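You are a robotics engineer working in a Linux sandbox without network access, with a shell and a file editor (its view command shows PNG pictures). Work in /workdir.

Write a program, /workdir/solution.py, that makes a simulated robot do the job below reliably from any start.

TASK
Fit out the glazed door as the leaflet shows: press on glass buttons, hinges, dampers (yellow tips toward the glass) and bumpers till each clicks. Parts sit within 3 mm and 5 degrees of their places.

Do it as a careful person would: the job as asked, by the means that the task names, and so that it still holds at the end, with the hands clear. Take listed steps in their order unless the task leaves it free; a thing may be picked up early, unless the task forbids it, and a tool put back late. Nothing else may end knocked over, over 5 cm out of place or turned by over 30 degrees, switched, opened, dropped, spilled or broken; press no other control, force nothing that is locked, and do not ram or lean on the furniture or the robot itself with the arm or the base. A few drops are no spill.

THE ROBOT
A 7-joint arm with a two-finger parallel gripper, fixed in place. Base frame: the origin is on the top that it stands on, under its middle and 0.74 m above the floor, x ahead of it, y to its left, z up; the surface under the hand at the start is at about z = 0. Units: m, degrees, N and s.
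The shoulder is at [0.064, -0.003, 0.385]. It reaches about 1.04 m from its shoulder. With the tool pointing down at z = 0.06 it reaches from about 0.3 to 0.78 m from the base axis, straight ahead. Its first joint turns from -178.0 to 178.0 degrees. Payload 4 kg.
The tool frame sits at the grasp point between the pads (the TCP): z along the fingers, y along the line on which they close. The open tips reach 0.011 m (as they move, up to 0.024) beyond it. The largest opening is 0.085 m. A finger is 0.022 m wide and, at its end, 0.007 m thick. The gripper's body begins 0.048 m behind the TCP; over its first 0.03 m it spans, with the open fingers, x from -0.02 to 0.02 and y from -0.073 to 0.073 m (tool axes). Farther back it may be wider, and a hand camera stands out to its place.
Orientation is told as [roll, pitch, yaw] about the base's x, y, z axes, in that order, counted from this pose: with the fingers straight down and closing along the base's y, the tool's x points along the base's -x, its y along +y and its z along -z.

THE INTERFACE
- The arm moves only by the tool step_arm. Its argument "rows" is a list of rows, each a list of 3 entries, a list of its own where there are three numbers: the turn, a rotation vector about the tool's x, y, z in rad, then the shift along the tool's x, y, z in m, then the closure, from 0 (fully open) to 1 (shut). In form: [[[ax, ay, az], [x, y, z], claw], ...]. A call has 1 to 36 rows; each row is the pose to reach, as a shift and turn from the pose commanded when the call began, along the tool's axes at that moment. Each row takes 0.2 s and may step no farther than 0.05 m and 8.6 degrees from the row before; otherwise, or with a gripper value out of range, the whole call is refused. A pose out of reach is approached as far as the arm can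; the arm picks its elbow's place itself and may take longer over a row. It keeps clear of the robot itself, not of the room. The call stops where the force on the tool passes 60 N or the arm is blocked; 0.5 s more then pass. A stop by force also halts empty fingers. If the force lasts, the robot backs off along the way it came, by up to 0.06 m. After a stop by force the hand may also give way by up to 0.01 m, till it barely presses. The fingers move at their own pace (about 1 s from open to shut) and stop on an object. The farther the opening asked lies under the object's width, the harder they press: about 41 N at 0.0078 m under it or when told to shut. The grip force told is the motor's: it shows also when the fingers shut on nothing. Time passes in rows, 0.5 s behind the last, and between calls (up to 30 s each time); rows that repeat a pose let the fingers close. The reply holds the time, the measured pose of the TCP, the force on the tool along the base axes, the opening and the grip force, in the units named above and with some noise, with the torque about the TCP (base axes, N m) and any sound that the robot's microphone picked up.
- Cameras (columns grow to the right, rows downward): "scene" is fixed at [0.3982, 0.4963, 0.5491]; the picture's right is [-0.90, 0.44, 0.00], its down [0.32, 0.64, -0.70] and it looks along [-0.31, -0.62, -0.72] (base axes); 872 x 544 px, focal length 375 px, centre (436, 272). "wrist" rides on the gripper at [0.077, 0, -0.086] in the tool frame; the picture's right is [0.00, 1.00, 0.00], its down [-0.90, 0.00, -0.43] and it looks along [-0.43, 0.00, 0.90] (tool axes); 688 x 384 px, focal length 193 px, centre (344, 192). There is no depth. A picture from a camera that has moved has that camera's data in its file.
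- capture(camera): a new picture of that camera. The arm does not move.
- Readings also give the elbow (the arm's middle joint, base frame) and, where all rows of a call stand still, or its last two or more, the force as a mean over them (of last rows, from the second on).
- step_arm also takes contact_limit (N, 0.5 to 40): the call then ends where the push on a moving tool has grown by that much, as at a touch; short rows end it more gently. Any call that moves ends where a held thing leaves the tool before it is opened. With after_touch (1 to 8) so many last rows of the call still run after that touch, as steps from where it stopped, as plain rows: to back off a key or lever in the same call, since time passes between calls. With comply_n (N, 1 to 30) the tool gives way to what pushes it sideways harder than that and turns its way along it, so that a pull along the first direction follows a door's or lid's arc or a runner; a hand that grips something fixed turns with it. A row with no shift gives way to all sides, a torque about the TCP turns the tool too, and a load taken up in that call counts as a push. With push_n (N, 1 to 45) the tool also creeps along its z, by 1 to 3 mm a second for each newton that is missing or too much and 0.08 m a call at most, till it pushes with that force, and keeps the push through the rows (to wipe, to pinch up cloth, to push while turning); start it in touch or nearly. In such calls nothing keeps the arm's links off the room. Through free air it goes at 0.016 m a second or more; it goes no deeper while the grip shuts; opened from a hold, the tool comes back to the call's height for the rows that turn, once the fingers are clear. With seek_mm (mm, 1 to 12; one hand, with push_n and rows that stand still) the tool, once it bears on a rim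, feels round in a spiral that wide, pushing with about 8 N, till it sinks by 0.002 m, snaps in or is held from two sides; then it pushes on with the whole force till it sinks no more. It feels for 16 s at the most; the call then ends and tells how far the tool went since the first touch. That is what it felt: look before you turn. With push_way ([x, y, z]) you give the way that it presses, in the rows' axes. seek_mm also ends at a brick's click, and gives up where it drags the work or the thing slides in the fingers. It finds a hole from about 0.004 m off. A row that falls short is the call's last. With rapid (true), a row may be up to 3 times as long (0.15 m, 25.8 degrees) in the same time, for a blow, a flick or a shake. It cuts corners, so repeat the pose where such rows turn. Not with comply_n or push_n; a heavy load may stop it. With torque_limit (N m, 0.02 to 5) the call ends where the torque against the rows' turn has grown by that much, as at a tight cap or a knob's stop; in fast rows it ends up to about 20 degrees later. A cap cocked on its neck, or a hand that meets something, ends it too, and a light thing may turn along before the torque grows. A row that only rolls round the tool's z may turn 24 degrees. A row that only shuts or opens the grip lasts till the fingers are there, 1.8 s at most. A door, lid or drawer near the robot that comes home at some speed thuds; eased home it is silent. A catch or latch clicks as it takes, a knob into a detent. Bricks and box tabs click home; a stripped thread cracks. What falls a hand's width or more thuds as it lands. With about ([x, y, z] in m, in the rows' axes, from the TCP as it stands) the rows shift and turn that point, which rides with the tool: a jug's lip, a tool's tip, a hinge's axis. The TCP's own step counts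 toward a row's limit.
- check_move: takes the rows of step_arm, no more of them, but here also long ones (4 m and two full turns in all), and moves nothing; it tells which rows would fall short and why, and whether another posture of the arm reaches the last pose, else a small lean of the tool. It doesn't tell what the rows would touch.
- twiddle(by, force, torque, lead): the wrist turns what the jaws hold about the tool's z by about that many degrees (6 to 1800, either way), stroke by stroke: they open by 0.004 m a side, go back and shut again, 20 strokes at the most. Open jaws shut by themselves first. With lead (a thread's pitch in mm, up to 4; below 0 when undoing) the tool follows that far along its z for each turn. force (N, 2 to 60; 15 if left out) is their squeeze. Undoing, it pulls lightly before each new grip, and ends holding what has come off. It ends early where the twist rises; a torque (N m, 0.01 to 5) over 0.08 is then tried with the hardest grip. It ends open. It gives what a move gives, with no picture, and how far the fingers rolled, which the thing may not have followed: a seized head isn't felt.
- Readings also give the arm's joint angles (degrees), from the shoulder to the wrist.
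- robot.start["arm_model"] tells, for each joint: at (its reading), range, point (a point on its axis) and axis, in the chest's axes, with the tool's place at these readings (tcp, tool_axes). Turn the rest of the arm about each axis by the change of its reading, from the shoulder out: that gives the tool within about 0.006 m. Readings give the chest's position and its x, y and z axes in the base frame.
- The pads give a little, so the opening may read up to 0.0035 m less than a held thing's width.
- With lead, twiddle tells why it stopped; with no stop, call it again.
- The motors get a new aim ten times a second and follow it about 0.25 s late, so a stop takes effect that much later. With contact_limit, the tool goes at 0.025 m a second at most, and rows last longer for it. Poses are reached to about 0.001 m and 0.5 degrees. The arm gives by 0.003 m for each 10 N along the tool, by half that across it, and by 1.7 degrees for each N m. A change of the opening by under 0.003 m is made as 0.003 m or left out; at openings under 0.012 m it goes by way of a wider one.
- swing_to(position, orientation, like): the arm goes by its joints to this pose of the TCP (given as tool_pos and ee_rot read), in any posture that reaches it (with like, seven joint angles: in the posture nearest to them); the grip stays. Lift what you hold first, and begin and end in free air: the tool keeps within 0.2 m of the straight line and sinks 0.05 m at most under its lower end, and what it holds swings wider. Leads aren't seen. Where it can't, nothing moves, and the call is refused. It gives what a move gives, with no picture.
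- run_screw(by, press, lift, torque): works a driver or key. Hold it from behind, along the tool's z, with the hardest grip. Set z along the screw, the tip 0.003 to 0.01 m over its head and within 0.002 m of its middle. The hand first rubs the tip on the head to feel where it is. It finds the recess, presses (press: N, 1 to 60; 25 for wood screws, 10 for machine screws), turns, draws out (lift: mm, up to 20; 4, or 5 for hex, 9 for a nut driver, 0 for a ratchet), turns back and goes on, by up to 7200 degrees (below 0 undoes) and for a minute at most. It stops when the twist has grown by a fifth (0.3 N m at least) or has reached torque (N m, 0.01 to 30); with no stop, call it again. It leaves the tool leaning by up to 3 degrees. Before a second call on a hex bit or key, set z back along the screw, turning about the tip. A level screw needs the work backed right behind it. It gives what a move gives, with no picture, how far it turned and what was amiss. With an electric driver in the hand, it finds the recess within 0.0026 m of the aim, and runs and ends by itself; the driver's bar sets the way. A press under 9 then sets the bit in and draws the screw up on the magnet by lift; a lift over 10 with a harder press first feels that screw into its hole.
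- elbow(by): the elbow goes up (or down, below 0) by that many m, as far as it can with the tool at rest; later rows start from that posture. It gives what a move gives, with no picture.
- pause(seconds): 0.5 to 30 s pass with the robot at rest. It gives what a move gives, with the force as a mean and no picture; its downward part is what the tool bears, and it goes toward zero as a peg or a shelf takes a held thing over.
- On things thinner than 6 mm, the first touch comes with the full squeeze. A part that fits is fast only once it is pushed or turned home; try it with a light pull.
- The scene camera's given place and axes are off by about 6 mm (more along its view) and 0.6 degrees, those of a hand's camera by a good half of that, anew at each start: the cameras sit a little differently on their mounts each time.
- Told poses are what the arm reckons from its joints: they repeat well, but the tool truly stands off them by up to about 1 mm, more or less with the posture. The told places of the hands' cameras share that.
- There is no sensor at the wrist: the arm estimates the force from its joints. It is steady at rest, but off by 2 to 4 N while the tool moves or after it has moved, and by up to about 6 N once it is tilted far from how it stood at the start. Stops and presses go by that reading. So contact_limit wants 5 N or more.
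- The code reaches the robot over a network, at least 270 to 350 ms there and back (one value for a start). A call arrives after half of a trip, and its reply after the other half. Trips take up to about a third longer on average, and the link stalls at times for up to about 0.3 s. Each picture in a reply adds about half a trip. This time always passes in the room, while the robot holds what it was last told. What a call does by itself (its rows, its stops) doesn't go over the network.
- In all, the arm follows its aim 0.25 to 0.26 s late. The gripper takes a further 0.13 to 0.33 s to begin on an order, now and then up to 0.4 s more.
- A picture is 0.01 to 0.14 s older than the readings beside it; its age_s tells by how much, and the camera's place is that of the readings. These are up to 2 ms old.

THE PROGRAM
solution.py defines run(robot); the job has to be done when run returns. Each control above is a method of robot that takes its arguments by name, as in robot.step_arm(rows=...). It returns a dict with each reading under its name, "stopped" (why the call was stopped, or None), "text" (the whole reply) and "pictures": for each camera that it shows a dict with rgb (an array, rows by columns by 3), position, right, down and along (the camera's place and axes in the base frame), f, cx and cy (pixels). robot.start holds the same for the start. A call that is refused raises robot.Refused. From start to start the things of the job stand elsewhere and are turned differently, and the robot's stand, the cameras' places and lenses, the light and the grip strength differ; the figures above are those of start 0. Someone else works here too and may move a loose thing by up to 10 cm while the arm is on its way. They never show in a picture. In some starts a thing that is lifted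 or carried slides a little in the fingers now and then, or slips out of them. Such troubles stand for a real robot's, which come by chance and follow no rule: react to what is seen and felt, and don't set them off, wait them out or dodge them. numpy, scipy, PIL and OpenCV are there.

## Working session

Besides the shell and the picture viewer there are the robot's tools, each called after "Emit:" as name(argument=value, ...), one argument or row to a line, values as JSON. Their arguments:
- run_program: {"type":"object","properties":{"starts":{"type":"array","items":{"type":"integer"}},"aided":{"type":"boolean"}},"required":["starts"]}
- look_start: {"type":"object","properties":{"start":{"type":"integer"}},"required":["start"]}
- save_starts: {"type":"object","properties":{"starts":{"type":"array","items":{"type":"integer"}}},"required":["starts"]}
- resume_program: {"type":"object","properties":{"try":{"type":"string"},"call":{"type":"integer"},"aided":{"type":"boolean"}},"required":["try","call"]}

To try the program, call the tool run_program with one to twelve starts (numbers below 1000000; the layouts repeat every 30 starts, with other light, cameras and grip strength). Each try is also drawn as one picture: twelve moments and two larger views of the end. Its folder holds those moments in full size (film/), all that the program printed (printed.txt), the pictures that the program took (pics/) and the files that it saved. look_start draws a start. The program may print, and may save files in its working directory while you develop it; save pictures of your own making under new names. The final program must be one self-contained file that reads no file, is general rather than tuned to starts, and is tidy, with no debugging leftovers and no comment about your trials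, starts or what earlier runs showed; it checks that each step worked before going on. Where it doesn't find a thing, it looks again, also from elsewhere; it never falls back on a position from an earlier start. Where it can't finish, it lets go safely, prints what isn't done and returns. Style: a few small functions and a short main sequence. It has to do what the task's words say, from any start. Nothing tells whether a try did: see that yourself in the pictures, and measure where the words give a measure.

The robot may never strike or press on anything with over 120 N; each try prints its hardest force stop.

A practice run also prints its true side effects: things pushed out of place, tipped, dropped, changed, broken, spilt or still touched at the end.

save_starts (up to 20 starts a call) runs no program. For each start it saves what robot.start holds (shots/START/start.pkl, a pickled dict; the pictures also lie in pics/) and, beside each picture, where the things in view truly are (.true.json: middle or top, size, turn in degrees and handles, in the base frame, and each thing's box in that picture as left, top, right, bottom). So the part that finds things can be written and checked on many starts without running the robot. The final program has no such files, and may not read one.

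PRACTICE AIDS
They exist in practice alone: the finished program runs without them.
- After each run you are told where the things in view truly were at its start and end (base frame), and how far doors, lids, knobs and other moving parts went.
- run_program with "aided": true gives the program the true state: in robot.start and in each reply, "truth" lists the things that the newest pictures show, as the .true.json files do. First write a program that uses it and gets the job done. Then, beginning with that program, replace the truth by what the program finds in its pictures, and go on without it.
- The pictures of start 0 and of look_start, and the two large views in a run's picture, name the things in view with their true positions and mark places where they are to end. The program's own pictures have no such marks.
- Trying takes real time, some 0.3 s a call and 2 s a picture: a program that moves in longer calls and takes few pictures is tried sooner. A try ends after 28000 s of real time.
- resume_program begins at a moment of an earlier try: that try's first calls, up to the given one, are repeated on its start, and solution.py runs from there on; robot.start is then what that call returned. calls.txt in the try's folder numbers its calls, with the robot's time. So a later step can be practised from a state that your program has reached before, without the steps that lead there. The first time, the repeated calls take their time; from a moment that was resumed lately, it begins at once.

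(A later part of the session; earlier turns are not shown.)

```bash
cd /workdir && cat src/e_look.py
```

```text
# ---------------------------------------------------------------- looking

CLOSE_SPOTS = [(0.06, 0.06, 0.055), (0.06, -0.06, 0.055), (-0.015, 0, 0.055)]
DOOR_LOOKS = [((0.13, -0.08, 0), (0, -1), 0), ((0.15, 0.07, 0), (1, 0), 0), ((0, 0.04, 0.08), (0, 1), 0),
              ((-0.15, 0.07, 0), (-1, 1), 15), ((-0.13, -0.08, 0), (0, 1), 30)]


def attitudes(leans, yaw_step):
    """Hand orientations that lean by the given angles in all directions, and each one's lean."""
    lean, toward, yaw = grid(leans, np.arange(0, 360, 45), np.arange(0, 360, yaw_step))
    keep = (lean > 0) | (toward == 0)
    lean, toward, yaw = lean[keep], toward[keep], yaw[keep]
    return turn("z", toward) @ turn("y", lean) @ turn("z", yaw - toward) @ DOWN, lean


class Bench:
    """What is known of the door and the things around it, and the ways to look at them."""

    def __init__(self, arm):
        self.arm, self.mount, self.door, self.lookout, self.skew = arm, np.zeros(6), None, None, None
        self.leaflet, self.boards, self.loose, self.done, self.bad_grasps = shift(0, 0.18, -DOOR_TOP), [], [], [], []

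    def on_table(self, x, y):
        """The pose on the table at these door coordinates."""
        return self.door @ shift(x, y, -DOOR_TOP)

    def floors(self):
        return door_boxes(self.door, self.leaflet) + self.boards

    def fitted(self):
        return [Part(kind, self.door @ seat, 1) for kind, seat in self.done]

    def known(self):
        return [part for part in self.loose if sure(part)] + self.fitted()

    def boxes(self, room=0):
        """All that is in the way, with so much room kept beside the jig and the boards."""
        parts = [each for part in self.known() for each in part.kind.shape.boxes(part.pose)]
        return grown(self.floors(), np.array([room, room, 0])) + grown(parts, 0.001)

    def picture(self):
        picture = self.arm.robot.capture(camera="wrist")["pictures"]["wrist"]
        return View(picture, self.mount, self.arm.pose, self.arm.width)

    def plan_look(self, target, spots, heading=None, leans=(0, 15, 30, 45)):
        """A way for the hand to have the target at each of the spots of its own frame in turn."""
        turned, lean = attitudes(leans, 20)
        back = np.array([0, 0.025, 0.05])
        paths = shift(target) @ turned[:, None, None] @ shift(0, 0, -back)[:, None] @ shift(-np.array(spots))
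        cost = lean[:, None] / 20 + back * 40
        if heading is not None:
            cost = cost + angle(turned[:, :3, 0], heading)[:, None] / 20
        return self.arm.choose(paths.reshape(-1, len(spots), 4, 4), cost.ravel(), OPEN, grown(self.boxes() + STAND, 0.015))

    def pictures(self, way):
        self.arm.travel(way, self.boxes())
        if self.arm.closure:
            self.arm.grip(OPEN)
        views = []
        for pose in way.poses:
            self.arm.move(pose, rest=2)
            views.append(self.picture())
        return views

    def look(self, *aim):
        return self.pictures(self.plan_look(*aim))

    def find_door(self):
        """Finds the door from above, then gauges it and the hand's camera by the door's small holes."""
        start = self.arm.robot.start["pictures"]
        far, near = [View(start["scene"]), View(start["wrist"], hand=self.arm.pose)], []
        for height in (0.15, 0.24, 0.2):
            try:
                self.door = spot_door(far + near)
                near += self.look(origin(self.door), [(0.02, 0, height)], -self.door[:3, 1])
                self.door = spot_door(near)
                for place, heading, lean in DOOR_LOOKS:
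                    near += self.look(origin(self.door @ shift(*place)), [(0.05, 0, height - 0.1)],
                                      self.door[:3, :2] @ heading, range(lean, 50, 15))
                door, mount = gauge_door(near, self.door, 0.014)
                for view in near:
                    view.pose = view.told @ nudge(mount)
                self.door, self.mount = gauge_door(near, door, 0.003)
                self.leaflet = spot_leaflet(near, self.door)
                self.lookout = self.plan_look(origin(self.door), [(0.02, 0, 0.15)], -self.door[:3, 1])
                self.skew = inverse(find_board(self.pictures(self.lookout), DOOR, self.door)) @ self.door
                return
            except Trouble as trouble:
                print(f"Looking again: {trouble}.")
        raise Trouble("the door was not found")

    def follow_door(self):
        """Keeps track of the door, which may shift under a push, by its outline from one and the same viewpoint."""
        self.door = find_board(self.pictures(self.lookout), DOOR, self.door) @ self.skew

    def within(self, points, everywhere):
        """Which points are on the open bench: beside the jig, or anywhere that a part may fall."""
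        x, y, _ = np.moveaxis(carry(inverse(self.door), points.reshape(-1, 3)), -1, 0)
        inside = (np.abs(x) < 0.68 + 0.06 * everywhere) & (y > -0.38 - 0.1 * everywhere) & (y < 0.26 + 0.04 * everywhere)
        return inside & ((np.abs(x) > 0.212) | (y < -0.212) | everywhere) & (distance(points[..., :2], (0.06, 0)) > 0.09)

    def scan(self, wanted, reach):
        """Pictures that between them show all of the bench that is wanted, from no farther than the reach."""
        cells, views = origin(self.on_table(*grid(np.arange(-0.72, 0.73, 0.04), np.arange(-0.46, 0.3, 0.04)))), []
        cells = cells[wanted(cells) & (distance(cells, 0) < 0.86) & (clearance(cells[:, None] + 0.08 * UP, 0, STAND) > 0)]
        while len(cells):
            crowd = (distance(cells[:, None], cells) < 0.13).sum(1)
            target = cells[np.argmax(crowd - 25 * distance(cells[:, :2], self.arm.pose[:2, 3]))]
            left = distance(cells, target) > 0.06
            try:
                views += self.look(target, [(0.08, 0, reach - 0.19)])
                clear = cv2.erode(views[-1].free, np.ones((31, 31)), borderValue=0)
                left &= (sample(clear, views[-1].project(cells)) < 1) | (distance(cells, origin(views[-1].pose)) > reach)
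            except Trouble:
                pass
            cells = cells[left]
        return views

    def survey(self, everywhere):
        """Finds the boards and the loose parts."""
        allowed = partial(self.within, everywhere=everywhere)
        views = self.scan(allowed, 0.35)
        self.boards, self.loose = [], []
        for shape, x in ((PEG_BLOCK, 0.325), (HINGE_BOARD, -0.335)):
            self.boards += grown(shape.boxes(find_board(views, shape, self.on_table(x, -0.075))), np.array([0.001, 0.001, 0]))
        for kind in (BUTTON, DAMPER, HINGE, BUMPER):
            wanted = sum(each is kind for each, _ in SEATS) - sum(each is kind for each, _ in self.done)
            self.loose += find_parts(views, kind, wanted, self.floors(), self.known(), allowed) if wanted else []

    def search(self, kind, centre):
        """Likely parts of that kind in ever wider rings round the centre."""
        def ring(points, inner, outer):
            span = distance(points[..., :2], centre[:2])
            return self.within(points, True) & (span >= inner) & (span < outer)

        views = []
        for inner, outer in ((0, 0.13), (0.13, 0.26)):
            views += self.scan(partial(ring, inner=inner, outer=outer), 0.32)
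            yield from find_parts(views, kind, 1, self.floors(), self.known(), partial(ring, inner=0, outer=outer + 0.04))[:2]

    def guesses(self, kind):
        """Where to look for a part: where one was last seen, round about there, and at last anywhere."""
        for part in [part for part in self.loose if part.kind is kind][:4]:
            yield part
            if sure(part):
                yield from self.search(kind, middle(part))
        self.survey(True)
        yield from [part for part in self.loose if part.kind is kind][:4]

    def examine(self, guess):
        """The part at or near the guess, as seen from close by; the guess leaves the list of loose parts."""
        try:
            views = self.look(middle(guess), CLOSE_SPOTS)
        except Trouble:
            return guess._replace(score=0)
        self.loose = [part for part in self.loose if part is not guess]
        found = find_parts(views, guess.kind, 1, self.floors(), self.known(),
                           lambda place: distance(place[:2], middle(guess)[:2]) < 0.06)
        guess = next(filter(sure, found), guess)
        return fit_part(views, guess.kind, mark(guess), self.floors(), guess.pose)

    def locate(self, kind):
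        """A loose part of that kind: the first that is plainly one, else the likeliest."""
        seen = []
        for guess in self.guesses(kind):
            if sure(guess) or not overlaps(guess, seen + self.known()):
                part = self.examine(guess)
                seen += [] if overlaps(part, self.fitted()) else [part]
                if any(map(sure, seen)):
                    break
        best = max(seen, key=lambda part: part.score, default=None)
        if best is None or best.score < 0.7 * kind.trust:
            raise Trouble(f"no {kind.name} was found")
        self.loose = [part for part in self.loose if not overlaps(part, [best])]
        return settled(best)
```

```bash
cd /workdir && cat src/f_job.py
```

```text
# ---------------------------------------------------------------- planning a move

Target = namedtuple("Target", "goals floor depth slack")
Plan = namedtuple("Plan", "cost pinch grip pick target")
NO_PLAN = Plan(np.inf, None, None, None, None)


def lean_of(hands):
    return angle(hands[..., :3, 2], -UP)


def lean_costs(hands):
    return np.where(lean_of(hands) < 88, (lean_of(hands) / 45) ** 2, np.inf)


def raised(poses, height):
    return shift(0, 0, height) @ poses


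def backed(poses, length=0.045):
    return poses @ shift(0, 0, -length)


def twins(kind, pose):
    """The poses in which the part looks the same as in this one."""
    if not kind.round:
        return pose[None]
    level = np.degrees(np.arctan2(-pose[2, 0], pose[2, 1])) if abs(pose[2, 2]) < 0.999 else 0
    return pose @ turn("z", level + np.arange(0, 360, 15))


def slants(part, pinch):
    """Poses from which closing fingers bring the part into line, and what each costs."""
    if pinch.turns:
        return twins(part.kind, part.pose), 0
    steps = np.array([0, -1, 1, -2, 2])
    return part.pose @ pinch.frame @ turn("y", steps * min(10, 0.2 / pinch.width)) @ inverse(pinch.frame), 0.7 * steps ** 2


def hand_turns(pinch):
    """The hand's orientations in a part's frame that close across the pinch."""
    lean, flip = grid(np.arange(-180, 180, 5), [90] if pinch.turns else [90, 270])
    return rotation(pinch.frame) @ turn("x", lean) @ turn("z", flip) @ DOWN


def fingertips(pinch):
    """The corners of the fingertips: of their faces when shut on the pinch, and of their backs when open."""
    profile = [(pinch.width / 2, 0), (pinch.opening / 2 + 0.0075, 0), (pinch.opening / 2 + 0.0135, -0.0065)]
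    return np.array([(x, side * y, z) for x in (-0.011, 0.011) for side in (-1, 1) for y, z in profile])


def fouls(kind, pinch, grip):
    """Whether the open fingers would run into the part itself on their way to that grip."""
    centres, radii = hand_balls(pinch.opening)
    return not kind.round and clearance(carry(np.array([grip, backed(grip)]), centres), radii, kind.shape.blocks).min() < MM


def lifts(pinch, grips, target):
    """How high above each goal the part is when the fingers of each grip meet the floor."""
    lowest = (carry(grips, fingertips(pinch)) @ target.goals[:, 2, :3].T).min(-2) + target.goals[:, 2, 3]
    return np.maximum(target.floor + MM - lowest, 0)


def place_pads(pinch, turned, starts, target, boxes, firmness):
    """For a hand so turned in the part's frame: the best grip, its cost, and which of the starts it suits.
    A grip is the firmer, the deeper the pinch lies between the pads."""
    across, deep = grid(np.arange(-10.5, 11, 0.75) * MM, np.arange(-1, 13, 0.5) * MM)
    grips = shift(origin(pinch.frame)) @ turned @ shift(across, 0, deep)
    x, _, z = np.moveaxis(carry(inverse(grips), pinch.patch), -1, 0) / MM
    firm, lift = (ramp(np.abs(x), 11.5, 9) * ramp(z, 0.5, -7.5)).mean(1), lifts(pinch, grips, target).min(1)
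    free = clearance(carry(starts, carry(grips, fingertips(pinch))[:, None]), 0.0011, boxes) > 0
    costs = 5 * (1 - firm) ** 2 + 20 * np.abs(across) + 25 * np.abs(deep - 0.006) + 1e4 * lift ** 2
    costs[(firm < firmness) | (lift > target.slack) | ~free.any(1)] = np.inf
    k = np.argmin(costs - 0.3 * free.mean(1))
    return grips[k], costs[k], free[k]


def way_down(bench, pinch, grip, target):
    """The best way to lower a part so gripped to one of the goals: from afar, just above, down, and away again.
    Where the fingers would meet the floor first, the part may be let go higher by up to the slack."""
    hands, lift = target.goals @ grip, lifts(pinch, grip, target)
    low, high = raised(hands, lift), raised(hands, np.maximum(target.depth, lift) + 0.005)
    return bench.arm.choose(np.stack([backed(high), high, low, backed(low)], 1),
                            np.where(lift <= target.slack, lean_costs(hands), np.inf), pinch.opening, bench.boxes())


def way_up(arm, pinch, grasps, costs, boxes):
    """The best way to one of the grasps: from afar, down, lifted, and away again."""
    lifted = raised(grasps, 0.014)
    return arm.choose(np.stack([backed(grasps), grasps, lifted, backed(lifted)], 1), costs, pinch.opening, boxes)


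def plan_move(bench, part, pinch, target, room, firmness):
    """The best grip for taking the part to the target, with the way to pick it."""
    turned, (starts, extra) = hand_turns(pinch), slants(part, pinch)
    pick_costs, place_costs = lean_costs(starts @ turned[:, None]) + extra, lean_costs(target.goals @ turned[:, None])
    for bad in bench.bad_grasps:
        likeness = np.abs((starts @ turned[:, None] * bad)[..., :3, :3].sum(-2)).min(-1)
        pick_costs[likeness > np.cos(np.radians(12))] = np.inf
    bounds, best = pick_costs.min(1) + place_costs.min(1), NO_PLAN
    near = [each for each in bench.boxes(room) if clearance(middle(part)[None], 0.06, [each]) < 0]
    for k in np.argsort(bounds):
        if bounds[k] + 1 >= best.cost:
            break
        upright = np.isfinite(pick_costs[k])
        grip, cost, free = place_pads(pinch, turned[k], starts[upright], target, near, firmness)
        if cost + bounds[k] + 0.5 < best.cost and not fouls(part.kind, pinch, grip):
            cost += way_down(bench, pinch, grip, target).cost
            if cost + pick_costs[k].min() < best.cost:
                way = way_up(bench.arm, pinch, starts[upright][free] @ grip, pick_costs[k][upright][free], bench.boxes(room))
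                best = min(best, Plan(cost + way.cost, pinch, grip, way, target), key=lambda plan: plan.cost)
    return best


def openness(spots, walls):
    """How well each spot suits a part: clear of the walls, and where the arm reaches with ease."""
    return np.minimum(clearance(spots[:, None], 0, walls + STAND), 0.11) - 0.3 * np.abs(distance(spots, 0) - 0.53)


def table_target(bench, part, turned):
    """A target on open spots of the table, for the part so turned."""
    shape, spots = part.kind.shape, origin(bench.on_table(*grid(np.arange(-0.56, 0.57, 0.04), np.arange(-0.3, 0.1, 0.04))))
    merit = openness(spots + 0.01 * UP, bench.boxes()[1:]) - 0.05 * distance(spots, middle(part))
    spots = spots[np.argsort(-merit)[[0, 3, 8]]]
    places = (shift(spots)[:, None] @ turn("z", bearing(spots)[:, None] + np.arange(0, 360, 30))).reshape(-1, 4, 4)
    goals = places @ turned @ shift(-shape.middle)
    goals[:, 2, 3] += spots[0, 2] - carry(goals, shape.corners)[..., 2].min(1)
    return Target(goals, spots[0, 2], 0.012, 0.007)


def level_axis(part):
    """The level direction about which the part has tipped over."""
    pose = twins(part.kind, part.pose)[0]
    return unit(pose[:3, np.argmin(np.abs(pose[2, :2]))] * (1, 1, 0))


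def rough_pinches(part):
    """Level pinches across the part as it lies, from all sides, the narrowest first."""
    centre, pinches = origin(part.pose @ part.kind.pinch.frame), []
    headings = bearing(level_axis(part)) + np.arange(0, 180, 30 if part.kind.round else 90)
    for frame in inverse(part.pose) @ shift(centre) @ turn("z", headings):
        x, y, _ = carry(inverse(frame), part.kind.shape.points).T
        low, high = np.percentile(x[np.abs(y) < 0.015], (0, 100))
        width, frame = high - low, frame @ shift((low + high) / 2, 0, 0)
        pinches.append(pinch_across(frame, width, 0.006, 0.006, play=0.007, give=width - 0.007))
    return sorted((pinch for pinch in pinches if pinch.width < 0.055), key=lambda pinch: pinch.width)


def plans(bench, part, seat):
    """Plans for the part, the safest first: straight to the seat; to the open table, so near to upright that it can
    be taken anew there; or by any pinch at all to the open table, turned toward upright if that can be done."""
    pinch = part.kind.pinch
    for firmness in (0.45, 0.25):
        yield from (plan_move(bench, part, pinch, seat, room, firmness) for room in (0.004, 0.0015))
        for tilt in (0, 20, -20, 40, -40, -60, 60):
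            yield plan_move(bench, part, pinch, table_target(bench, part, turn("x", tilt)), 0.0015, firmness)
    for degrees in np.unique(np.minimum((0, 35, 60, 90, 110), angle(part.pose[:3, 2], UP)))[::-1]:
        both = spin(np.radians([[degrees], [-degrees]]) * level_axis(part)) @ rotation(part.pose)
        target = table_target(bench, part, both[np.argmax(both[:, 2, 2])])
        yield from (plan_move(bench, part, pinch, target, 0.001, 0.4) for pinch in rough_pinches(part))


def slides(bench, part):
    """Shifts that take the part toward open space without running into anything, the best first."""
    heading, length = grid(np.arange(0, 360, 7.5), (0.015, 0.03, 0.06, 0.12, 0.2, 0.3))
    steps, walls = origin(rotation(bench.door) @ turn("z", heading) @ shift(length, 0, 0)), []
    points, free = carry(part.pose, part.kind.shape.points[::4]), length > 0
    for pose, half in bench.boxes() + STAND:
        low = points[points[:, 2] < pose[2, 3] + half[2] - 0.004]
        if len(low):
            walls.append((pose, half + 0.02 * UP))
            gaps = clearance(low + np.linspace(0, steps, 13)[..., None, :], 0, walls[-1:])
            free &= gaps.min(0) > np.minimum(gaps[0], 0.002) - 0.0015
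    order = np.argsort(5 * length - 100 * openness(middle(part) + steps, walls))
    return (unit(steps) * np.minimum(length, 0.08)[:, None])[order[free[order]]]


def plan_drag(bench, part):
    """A way for the shut fingers to draw the part along: from afar, above it, on its top, and to the end."""
    line = origin(part.pose @ part.kind.pinch.frame) + np.arange(0.02, 0, -MM)[:, None] * UP
    top = line[np.argmax(clearance(line[:, None], 0, part.kind.shape.boxes(part.pose)) < 0)]
    turned, lean = attitudes((0, 15, 30), 15)
    ends = np.stack(grid((-0.008, 0, 0.008), (-0.005, 0, 0.005), 0), -1)
    hands = combine(shift(top) @ turned, shift(-ends))
    rise = hands[:, 2, 3] - top[2] - np.abs(hands[:, 2, :2]) @ (0.008, 0.005)
    effort = lean.repeat(len(ends)) / 15 + np.tile(100 * distance(ends, 0), len(turned))
    hands, effort = hands[rise > -1e-5], effort[rise > -1e-5]
    above, on = raised(hands, 0.008), raised(hands, -0.003)
    for step in slides(bench, part)[:25]:
        paths = np.stack([backed(above), above, on, shift(step / 2) @ on, shift(step) @ on], 1)
        way = bench.arm.choose(paths, effort, 0, bench.boxes(MM))
        if way.poses is not None:
            return way
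    raise Trouble(f"the {part.kind.name} cannot be gripped where it lies")


# ---------------------------------------------------------------- handling

def still_there(view, part):
    offsets = np.stack(grid(*[np.arange(-2, 3) * MM] * 2, [0]), -1)
    return evidence([view], part.kind.shape, part.pose, offsets, 1.2).max() > 0.55 * part.score


def pick(bench, part, plan):
    """Takes the part, if it is still there, and lifts it."""
    arm, kind, pinch, (near, grasp, lifted, away) = bench.arm, part.kind, plan.pinch, plan.pick.poses
    arm.grip(pinch.opening)
    arm.travel(plan.pick, bench.boxes() + kind.shape.boxes(part.pose))
    arm.move(near, rest=2)
    if not still_there(bench.picture(), part):
        raise Trouble(f"the {kind.name} is no longer where it was")
    if arm.move(grasp, contact_limit=9):
        arm.settle(grasp)
        arm.grip(0)
    if arm.closure < 1 or not pinch.least < arm.width < pinch.width + 0.0045:
        let_go(arm, pinch.opening)
        bench.bad_grasps.append(grasp)
        raise Trouble(f"the fingers did not get hold of the {kind.name}")
    arm.load = carry(inverse(plan.grip), kind.shape.corners[::3])
    arm.move(lifted, pace=0.007)
    arm.move(away, pace=0.015)


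def let_go(arm, opening=None, **options):
    """Opens the fingers a little, or to that opening, and draws the hand back."""
    arm.load = NOTHING
    arm.grip(opening or arm.width + PLAY, **options)
    arm.move(raised(backed(arm.pose), 0.003), pace=0.015)


def lower(arm, high, low):
    """Goes to the high pose, then gently down to the low one or till something is touched."""
    arm.move(high)
    arm.settle(high)
    arm.move(low, pace=0.002, contact_limit=6)


def push_home(arm, forces):
    """Pushes down ever harder; tells whether it clicked."""
    clicks = arm.clicks
    for force in forces:
        if arm.clicks == clicks:
            arm.stay(5, **arm.downward(force))
    return arm.clicks > clicks


def insert(arm, kind, seat, way, grip):
    """Lowers the held part into its seat, feeling for it where it bears on the rim, and pushes it.
    The fingers open while they still push, lest they draw the part out again."""
    def on_rim():
        return (arm.pose @ inverse(grip))[2, 3] - seat[2, 3] > kind.depth - 0.0025 and arm.clicks == clicks

    clicks, (far, high, low, _) = arm.clicks, way.poses
    for count, glide in enumerate(kind.glides):
        lower(arm, *shift(seat[:3, 1] * glide) @ np.array([high, low]))
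        for options in ({}, {"seek_mm": 5 if count else 2.5}):
            if on_rim():
                arm.stay(5, **arm.downward(14), **options)
        if arm.clicks > clicks or not on_rim() and (push_home(arm, (22,) if kind.round else (22, 32)) or kind is not DAMPER):
            return let_go(arm, **arm.downward(8))
        arm.move(raised(arm.pose, kind.depth + 0.005))
    arm.move(far)
    raise Trouble(f"the {kind.name} did not go in")


def inspect(bench, kind, seat):
    """The part that is at or near the seat."""
    views, shape = bench.look(origin(seat @ shift(kind.shape.middle)), CLOSE_SPOTS), kind.shape.seated()
    offsets = np.stack(grid(*[np.arange(-4, 5) * 2 * MM] * 2, np.arange(0, 5) * 2 * MM), -1)
    pose = refine(views, shape, starting_poses(views, shape, [seat], offsets, 2, 1)[0], (0.01, 0.01, 0.01, 0.1, 0.1, 0.1))
    return Part(kind, pose, match(views, shape, pose))


def press(bench, kind, seat):
    """Presses the part in that seat with the fingertips till it clicks; tells whether the part was there."""
    arm, part, (opening, point) = bench.arm, inspect(bench, kind, seat), kind.press
    if part.score < 0.6 * kind.trust or distance(origin(part.pose)[:2], origin(seat)[:2]) > 0.0035:
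        return False
    hands = combine(twins(kind, part.pose) @ shift(np.array(point) * MM), hand_turns(kind.pinch))
    hands = hands[lean_of(hands) < 65]
    above = raised(hands @ shift(0.011 * np.clip(hands[:, 2, 0] / 0.15, -1, 1), 0, 0), 0.005)
    way = arm.choose(np.stack([backed(above), above], 1), 2 * lean_costs(hands), opening, bench.boxes())
    arm.travel(way, bench.boxes() + kind.shape.boxes(part.pose))
    arm.grip(opening)
    clicks = arm.clicks
    lower(arm, way.poses[1], raised(way.poses[1], -0.005))
    if arm.clicks == clicks:
        push_home(arm, (22, 32, 42))
    arm.move(way.poses[1])
    arm.move(way.poses[0])
    return True


def secure(bench):
    """Presses the fitted parts again, the latest first, till any that was heard to pop out has clicked anew."""
    arm = bench.arm
    for kind, seat in bench.done[::-1]:
        if arm.clicks - arm.pops < len(bench.done):
            press(bench, kind, bench.door @ seat)
    arm.pops = arm.clicks - len(bench.done)


def drag(bench, part):
    """Draws a part that cannot be gripped toward open space; returns where it should then be."""
    arm, way = bench.arm, plan_drag(bench, part)
    _, above, on, _, end = way.poses
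    arm.grip(0)
    arm.travel(way, bench.boxes() + part.kind.shape.boxes(part.pose))
    lower(arm, above, raised(on, -0.002))
    arm.move(end @ inverse(on) @ arm.pose, pace=0.004, contact_limit=12)
    arm.move(backed(raised(arm.pose, 0.01)), pace=0.015)
    return end @ inverse(on) @ part.pose


def put_back(bench, plan):
    """Lays the held part down where it was taken from or, failing that, right below."""
    arm = bench.arm
    try:
        arm.travel(plan.pick._replace(poses=plan.pick.poses[::-1]), bench.boxes())
        lower(arm, plan.pick.poses[2], plan.pick.poses[1])
    except Dropped:
        raise
    except Trouble:
        arm.move(raised(arm.pose, -arm.pose[2, 3]), pace=0.005, contact_limit=6)
    let_go(arm)


# ---------------------------------------------------------------- the job

def deliver(bench, kind, plan, seat):
    """Carries the held part to the plan's target. Returns None when it has clicked at the seat, else its new pose."""
    arm, way = bench.arm, way_down(bench, plan.pinch, plan.grip, plan.target)
    arm.travel(way, bench.boxes())
    if plan.target.floor < bench.door[2, 3]:
        lower(arm, *way.poses[1:3])
        let_go(arm)
        return way.poses[2] @ inverse(plan.grip)
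    clicks, pops = arm.clicks, arm.pops
    insert(arm, kind, bench.door @ seat, way, plan.grip)
    if arm.clicks > clicks and arm.pops == pops:
        return None
    bench.follow_door()
    return None if press(bench, kind, bench.door @ seat) and arm.clicks > clicks else bench.door @ seat


def attempt(bench, part, seat):
    """Takes the part to its seat, or to a better place for that; tells whether it has clicked at the seat."""
    arm, kind, pose = bench.arm, part.kind, part.pose
    target = Target(twins(kind, bench.door @ seat), bench.door[2, 3], kind.depth, kind.slack)
    plan = next((plan for plan in plans(bench, part, target) if plan is not NO_PLAN), None)
    try:
        try:
            if plan is None:
                bench.bad_grasps.clear()
                pose = drag(bench, part)
                return False
            pick(bench, part, plan)
            bench.bad_grasps.clear()
            pose = deliver(bench, kind, plan, seat)
        finally:
            if len(arm.load):
                put_back(bench, plan)
    except Dropped:
        arm.grip(0.02)
        pose = shift(*arm.pose[:2, 3], floor_height(origin(arm.pose), bench.floors()) + 0.01) @ shift(-kind.shape.middle)
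        raise
    finally:
        if pose is not None:
            bench.loose.insert(0, Part(kind, pose, 1))
    return pose is None


def install(bench, kind, seat):
    """Fits one part of that kind at the seat, starting over after each mishap."""
    count = len(bench.done)
    for _ in range(20):
        try:
            if len(bench.done) == count and attempt(bench, bench.locate(kind), seat):
                bench.done.append((kind, seat))
            if len(bench.done) > count:
                secure(bench)
                return bench.follow_door()
        except Trouble as trouble:
            print(f"Trying again with a {kind.name}: {trouble}.")
    raise Trouble(f"a {kind.name} could not be fitted")


def run(robot):
    bench = Bench(Arm(robot))
    try:
        bench.find_door()
        bench.survey(False)
        for kind, seat in SEATS:
            install(bench, kind, seat)
    except Trouble as trouble:
        print(f"Stopped: {trouble}. Not fitted: {', '.join(kind.name for kind, _ in SEATS[len(bench.done):])}.")
```

```bash
cd /workdir && cat build.sh b.sh rs.py debug.py seattest.py sumlog.sh; ls runs | tail -20; ls shots shots/10 shots/10/pics; ls runs/037_start10
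```

```text
cd /workdir; cat src/*.py $1 > solution.py; python -m pyflakes solution.py 2>/dev/null | head; python -c "import ast;ast.parse(open('/workdir/solution.py').read())"
# usage: sh b.sh "<skip list>" maxsurveys "<drop dict>"
printf '\n_SKIP=%s\n_MAXSV=%s\n_DROP=%s\n' "${1:-[]}" "${2:-4}" "${3:-dict()}" | cat debug.py - > /tmp/dbg.py; sh build.sh /tmp/dbg.py; python -m py_compile solution.py
from dev import *
# rs.py run done_count t : appends a resume of the bench state to the debug build
d,n,T=sys.argv[1],int(sys.argv[2]),float(sys.argv[3])
D=run_data(d); sv=[e for e in D['ev'] if e['what']=='survey'][0]
leaf=D['leaflet'] if 'leaflet' in D else spot_leaflet([D['view'](k) for k in range(6)],D['door'])
e=min([e for e in D['ev'] if e['what']=='seen'],key=lambda e:abs(e['t']-T))
left={k.name for k,_ in SEATS[n:]}
loose=[(e['kind'],e['pose'],1.0)]+[l for l in sv['loose'] if l[0] in left and l[0]!=e['kind']]
st=dict(door=D['door'].tolist(),mount=D['mount'].tolist(),leaflet=leaf.tolist(),boards=[(p.tolist(),h.tolist()) for p,h in sv['boards']],loose=[(k,p.tolist(),float(s)) for k,p,s in loose])
open('solution.py','a').write(f'''
_ST={st!r}
def _run(robot):
    b=Bench(Arm(robot)); A=np.array; K={{k.name:k for k,_ in SEATS}}
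    b.door,b.mount,b.leaflet=A(_ST['door']),A(_ST['mount']),A(_ST['leaflet']); b.boards=[(A(p),A(h)) for p,h in _ST['boards']]
    b.loose=[Part(K[k],A(p),s) for k,p,s in _ST['loose']]; b.done=SEATS[:{n}]; b.arm.clicks={n}
    b.lookout=b.plan_look(origin(b.door),[(0.02,0,0.15)],-b.door[:3,1]); b.arm.closure=0.1
    b.skew=inverse(find_board(b.pictures(b.lookout),DOOR,b.door))@b.door
    try:
        for kind,seat in SEATS[{n}:{sys.argv[4] if len(sys.argv)>4 else n+1}]: install(b,kind,seat)
    except Trouble as e: print('stopped',e)
''')


# ================================================================ practice only
import pickle,time
np.set_printoptions(precision=3,suppress=True,linewidth=220)
_T0=time.time(); _S={'pics':[],'ev':[],'truth':{},'tag':''}
_N={'glass button':'glass button','bumper':'door bumper','hinge':'cup hinge','damper':'clip-on damper'}
_log=open('log.txt','w')
def _say(*a):
    print(f"[{_S['arm'].reply['time_s']:.0f} c{_S['calls']} r{time.time()-_T0:.0f}]",*a,file=_log,flush=True)
def _rel(a,b):
    d=inverse(a)@b; return np.r_[origin(d)*1e3,np.degrees(Rotation.from_matrix(d[:3,:3]).as_rotvec())].round(1)
def _true(kind,c):
    T=[t for t in _S.get('last',[]) if t['name']==_N[kind.name]]
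    if not T: return ''
    t=min(T,key=lambda t:distance(t['centre'],c)); return f"err {((c-t['centre'])*1e3).round(1)} true tilt {t.get('tilt')} yaw {t['yaw']}"
def _wrap(owner,name,after=None,before=None):
    f=getattr(owner,name) if owner else globals()[name]
    def g(*a,**k):
        old=_S['tag']; _S['tag']=name; n=len(_S['pics'])
        if before: before(*a,**k)
        try: r=f(*a,**k)
        except Trouble as e:
            if not hasattr(e,'said'): e.said=1; _say('  !',name,e)
            raise
        finally: _S['tag']=old
        if after: after(r,*a,**k)
        return r
    setattr(owner,name,g) if owner else globals().__setitem__(name,g)
def _ev(what,kind,pose,n,**k): _S['ev'].append(dict(what=what,kind=kind.name,pose=pose,pics=list(range(len(_S['pics'])-n,len(_S['pics']))),t=_S['arm'].reply['time_s'],**k))
class _Spy:
    def __init__(s,r): s.r=r; s.start=r.start; s.Refused=r.Refused
    def __getattr__(s,n):
        def f(**k):
            try: r=getattr(s.r,n)(**k)
            except s.r.Refused as e:
                _S['calls']+=1; _say('  refused',n,str(e)[:40],_S['arm'].joints.round(),np.round(k.get('like',0))); raise
            _S['calls']+=1
            if n=='capture':
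                p=dict(r['pictures'][k['camera']]); p['rgb']=cv2.imencode('.jpg',p['rgb'],[cv2.IMWRITE_JPEG_QUALITY,97,cv2.IMWRITE_JPEG_SAMPLING_FACTOR,cv2.IMWRITE_JPEG_SAMPLING_FACTOR_444])[1]
                _S['pics'].append(dict(tag=_S['tag'],pic=p,hand=_S['arm'].pose,width=_S['arm'].width,truth=r.get('truth'),t=_S['arm'].reply['time_s'])); _S['last']=r.get('truth') or []
            if (r.get('heard') or r.get('stopped') and _S['tag']!='lower') and 'push_n' not in k: _say('   ',n,'heard',r.get('heard'),'stopped',str(r.get('stopped'))[:90],'w',r.get('grip_width'))
            return r
        return f
_tilt=lambda P:round(float(angle(P[:3,2],UP)))
_wrap(Bench,'find_door',lambda r,b:_say('door',origin(b.door),round(bearing(b.door[:3,0]),2),b.mount))
_brief=lambda L:[(p.kind.name[-6:],*(middle(p)[:2]*1e3).round().astype(int).tolist(),round(float(p.score),2)) for p in L]
_wrap(Bench,'survey',lambda r,b,e:(_say('survey',_brief([p for p in b.loose if p.score>p.kind.trust*.9])),_S['ev'].append(dict(what='survey',boards=b.boards,loose=[(p.kind.name,p.pose,p.score) for p in b.loose],t=b.arm.reply['time_s']))))
_wrap(Bench,'scan',lambda r,b,w,reach:(_S['ev'].append(dict(what='scan',pics=list(range(len(_S['pics'])-len(r),len(_S['pics']))),t=b.arm.reply['time_s'],fitted=[(p.kind.name,p.pose) for p in b.fitted()])),reach<.34 and _say('  scan',len(r))))
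_wrap(Bench,'locate')
_fp=fit_part
def fit_part(views,kind,place,boxes,hint=None):
    p=_fp(views,kind,place,boxes,hint)
    if hint is not None: _say('seen',kind.name,middle(p),'tilt',_tilt(p.pose),'score',round(p.score,2),_true(kind,middle(p))); _ev('seen',kind,p.pose,len(views),place=place,hint=hint,boxes=boxes)
    return p
def _plan(r,b,part,pinch,target,room,firm):
    _S['kind']=part.kind
    _S['ev'].append(dict(what='plan',kind=part.kind.name,pose=part.pose,target=tuple(target),boxes=b.boxes(),joints=b.arm.joints,ok=r.grip is not None))
    if r.grip is not None or target.floor>.02: _say('  plan','seat' if target.floor>.02 else f'table tilt {_tilt(target.goals[0])} w {pinch.width:.3f}',round(r.cost,1),'room',room,firm,*(() if r.grip is None else ('leans',round(lean_of(r.pick.poses[1])),round(lean_of(target.goals[0]@r.grip)),'grip',(origin(r.grip)*1e3).round(1))))
_wrap(None,'plan_move',_plan)
def _near(r,v,p):
    _ev('near',p.kind,p.pose,1)
    if not r: _say('  near',r,evidence([v],p.kind.shape,p.pose,np.zeros((1,3)),1.2),_true(p.kind,middle(p)))
_wrap(None,'still_there',_near)
_wrap(None,'pick')
_wrap(None,'plan_drag',lambda r,b,p:_say('  DRAG',(origin(r.poses[4])-origin(r.poses[2]))*1e3,'lean',round(lean_of(r.poses[0]))))
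_wrap(None,'drag',None,lambda b,p:_S.update(goal=p.pose))
def _ins(arm,kind,seat,way,grip):
    _S['held']=inverse(grip); _S['goal']=way.poses[2]@inverse(grip); _S['goal'][2,3]=seat[2,3]
    _S['bench'].picture(); _ev('held',kind,arm.pose@inverse(grip),1,new=arm.pose@inverse(grip)); _say('  held w',arm.width,'top',round(_S['top'],3),_true(kind,carry(arm.pose@inverse(grip),kind.shape.middle[None])[0]),'my tilt',_tilt(arm.pose@inverse(grip)))
def _dl(b,kind,plan,seat): _S.update(top=0,held=inverse(plan.grip),goal=plan.target.goals[0])
_wrap(None,'deliver',None,_dl)
_wrap(None,'insert',None,_ins)
def _fd0(b): _S['door0']=b.door
def _fd(r,b):
    T=[t for t in _S.get('last',[]) if 'door' in t['name'] and 'bumper' not in t['name']]
    _say('  door moved',_rel(_S['door0'],b.door)[[0,1,5]],[(((origin(b.door)-t['centre'])*1e3).round(1)[:2].tolist(),round(float(bearing(b.door[:3,0])-t['yaw']+45)%90-45,2)) for t in T][:1])
_wrap(Bench,'follow_door',_fd,_fd0)
_lg=let_go
def let_go(arm,width=None,**k):
    if _S['tag']=='pick': _say('  pick failed w',arm.width,'want',width,str(arm.reply['stopped'])[:30],origin(arm.pose),'F',arm.reply['force'],'T',arm.reply['wrist_torque'])
    _lg(arm,width,**k)
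_stay=Arm.stay
def _pd(arm,rows=1,**k):
    z=arm.pose[2,3]; _stay(arm,rows,**k)
    if 'push_n' in k:
        q=arm.reply; _say('  push' if rows>1 else '  open',k['push_n'],k.get('seek_mm',''),'F',q['force'][2],'w',q['grip_width'],str(q['stopped'])[17:45],q.get('heard') or '',_rel(_S['goal'],arm.pose@_S['held']) if len(arm.load) else round((arm.pose[2,3]-z)*1e3,1))
Arm.stay=_pd
_wrap(None,'lower',lambda r,arm,h,l:_say('  lowered',_rel(_S['goal'],arm.pose@_S['held']) if len(arm.load) else '',str(arm.reply['stopped'])[:30]))
_wrap(None,'inspect',lambda r,b,kind,seat:(_ev('inspect',kind,r.pose,3,seat=seat),_say('  inspect',round(r.score,2),_rel(seat,r.pose),_true(kind,carry(seat,kind.shape.middle[None])[0]))))
for _n in('put_back','attempt'): _wrap(None,_n)
_wrap(None,'press',lambda r,*a:_say('  press',r))
_wrap(None,'install',lambda r,b,kind,seat:_say('DONE',kind.name))
_inst=install
def install(bench,kind,seat):
    if kind.name in _SKIP: return
    _S['drops']=_DROP.get(kind.name,0)
    try: _inst(bench,kind,seat)
    except Trouble as e:
        if not(_SKIP or _DROP): raise
        _say('GAVE UP',e)
_sv=Bench.survey
def _svy(b,e):
    _S['sv']=_S.get('sv',0)+1
    if _S['sv']>_MAXSV: raise Trouble('survey budget')
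    _sv(b,e)
Bench.survey=_svy
_rng=np.random.default_rng(int(time.time()))
_route=Arm.route
def _rt(arm,goal,boxes):
    c=_route(arm,goal,boxes)
    if len(arm.load):
        P=np.vstack([arm.joints,c]); S=np.concatenate([np.linspace(a,b,9) for a,b in zip(P,P[1:])]); _S['top']=origin(arm.hands(S))[:,2].max()
        if _S.get('drops') and _S['tag']=='deliver':
            _S['drops']-=1; k=int(_rng.uniform(.15,.9)*len(S))
            for j in c[:k//9]: arm.swing(j)
            arm.swing(S[k]); arm.load=NOTHING; _say('  TEST DROP at',origin(arm.pose)); arm.grip(arm.width+.006); arm.stay(3); raise Dropped('test drop')
    return c
Arm.route=_rt
_init=Bench.__init__
def _binit(s,arm): _init(s,arm); _S['arm']=arm; _S['bench']=s
Bench.__init__=_binit
_run=run
def run(robot):
    _S['calls']=0
    try: _run(_Spy(robot))
    finally:
        b=_S['bench']; pickle.dump(dict(pics=_S['pics'],ev=_S['ev'],door=b.door,mount=b.mount,leaflet=b.leaflet),open('data.pkl','wb')); print('fitted',len(b.done),'clicks',b.arm.clicks,'pops',b.arm.pops,'real',round(time.time()-_T0))
from dev import *
def door_of(s):
    T=[t for t in truths(s) if t['name']=='glazed door']
    return None if not T else shift(*T[0]['centre'][:2],.034)@turn('z',T[0]['yaw'])
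if __name__=='__main__':
  for s in eval(sys.argv[1]):
    b=offline(s); b.door=door_of(s)
    if b.door is None: print(s,'no door'); continue
    line=f"{s} {origin(b.door)[:2]} {yaw_of(b.door):.0f}"
    for k,seat in SEATS:
        T=Target(twins(k,b.door@seat),b.door[2,3],k.depth,k.slack); ok=[]
        if not k.round:
            for t in hand_turns(k.pinch):
                if lean_of(T.goals[0]@t)>87: continue
                g,c,_=place_pads(k.pinch,t,T.goals[:1],T,[],.25)
                if np.isfinite(c) and np.isfinite(way_down(b,k.pinch,g,T).cost):
                    ok.append((round(np.degrees(np.arctan2(t[1,2],-t[2,2]))),'f'*int(fouls(k,k.pinch,g)),'c' if t[1,0]>0 else 'a'))
            line+=f" | {k.name[0]}"
            for side in 'ac':
                L=[o[0] for o in ok if o[2]==side and not o[1]]; line+=f" {side}[{min(L)},{max(L)}]" if L else f" {side}-"
            if any(o[1] for o in ok): line+=f" f{[o[0] for o in ok if o[1]]}"
        b.done.append((k,seat))
    print(line,flush=True)
# usage: sh sumlog.sh runs/033*   -> the notable lines
for d in "$@"; do echo "== $d"; grep -h "!\|pop\|thud\|refused\|near\|failed\|TEST\|GAVE\|scan\|survey\|table\|stopped [a-z]\|press False\|seat inf room 0$" $d/log.txt | grep -v "held thing left\|lowered" | cut -c1-${W:-170}; done
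032_start11
032_start2
032_start3
032_start4
032_start7
032_start8
032_start9
033_start2
033_start3
033_start4
033_start7
033_start8
033_start9
034_start4
035_start4
036_start4
037_start10
038_start10
039_start10
040_start10
shots:
0
1
10
11
12
13
14
15
16
17
18
19
2
20
21
22
23
24
25
26
27
28
29
3
4
5
6
7
8
9

shots/10:
pics
start.pkl

shots/10/pics:
000_scene.json
000_scene.png
000_scene.true.json
000_wrist.json
000_wrist.png
000_wrist.true.json
calls.txt
data.pkl
film
film.png
log.txt
pics
printed.txt
solution.py
```

Emit:
look_start(
  start=10,
)

```text
time_s: 0.0
tool_pos: [0.4625, -0.2007, 0.2836]
ee_rot: [0.0, 0.0, 0.0]
force: [0.0, 0.0, 0.0]
wrist_torque: [0.0, 0.0, 0.0]
grip_width: 0.0851
grip_force: 0.0
joint angles: [-6.3, 27.7, 29.9, 97.4, -15.6, 59.1, -138.6]
elbow: [0.257, -0.0281, 0.756]
chest position: [-0.0, -0.0002, 0.3848]
chest axes: [[1.0, 0.0, 0.0], [0.0, 1.0, 0.0], [0.0, 0.0, 1.0]]
pictures: runs/041_start10/pics/000_scene.png, runs/041_start10/pics/000_wrist.png
```

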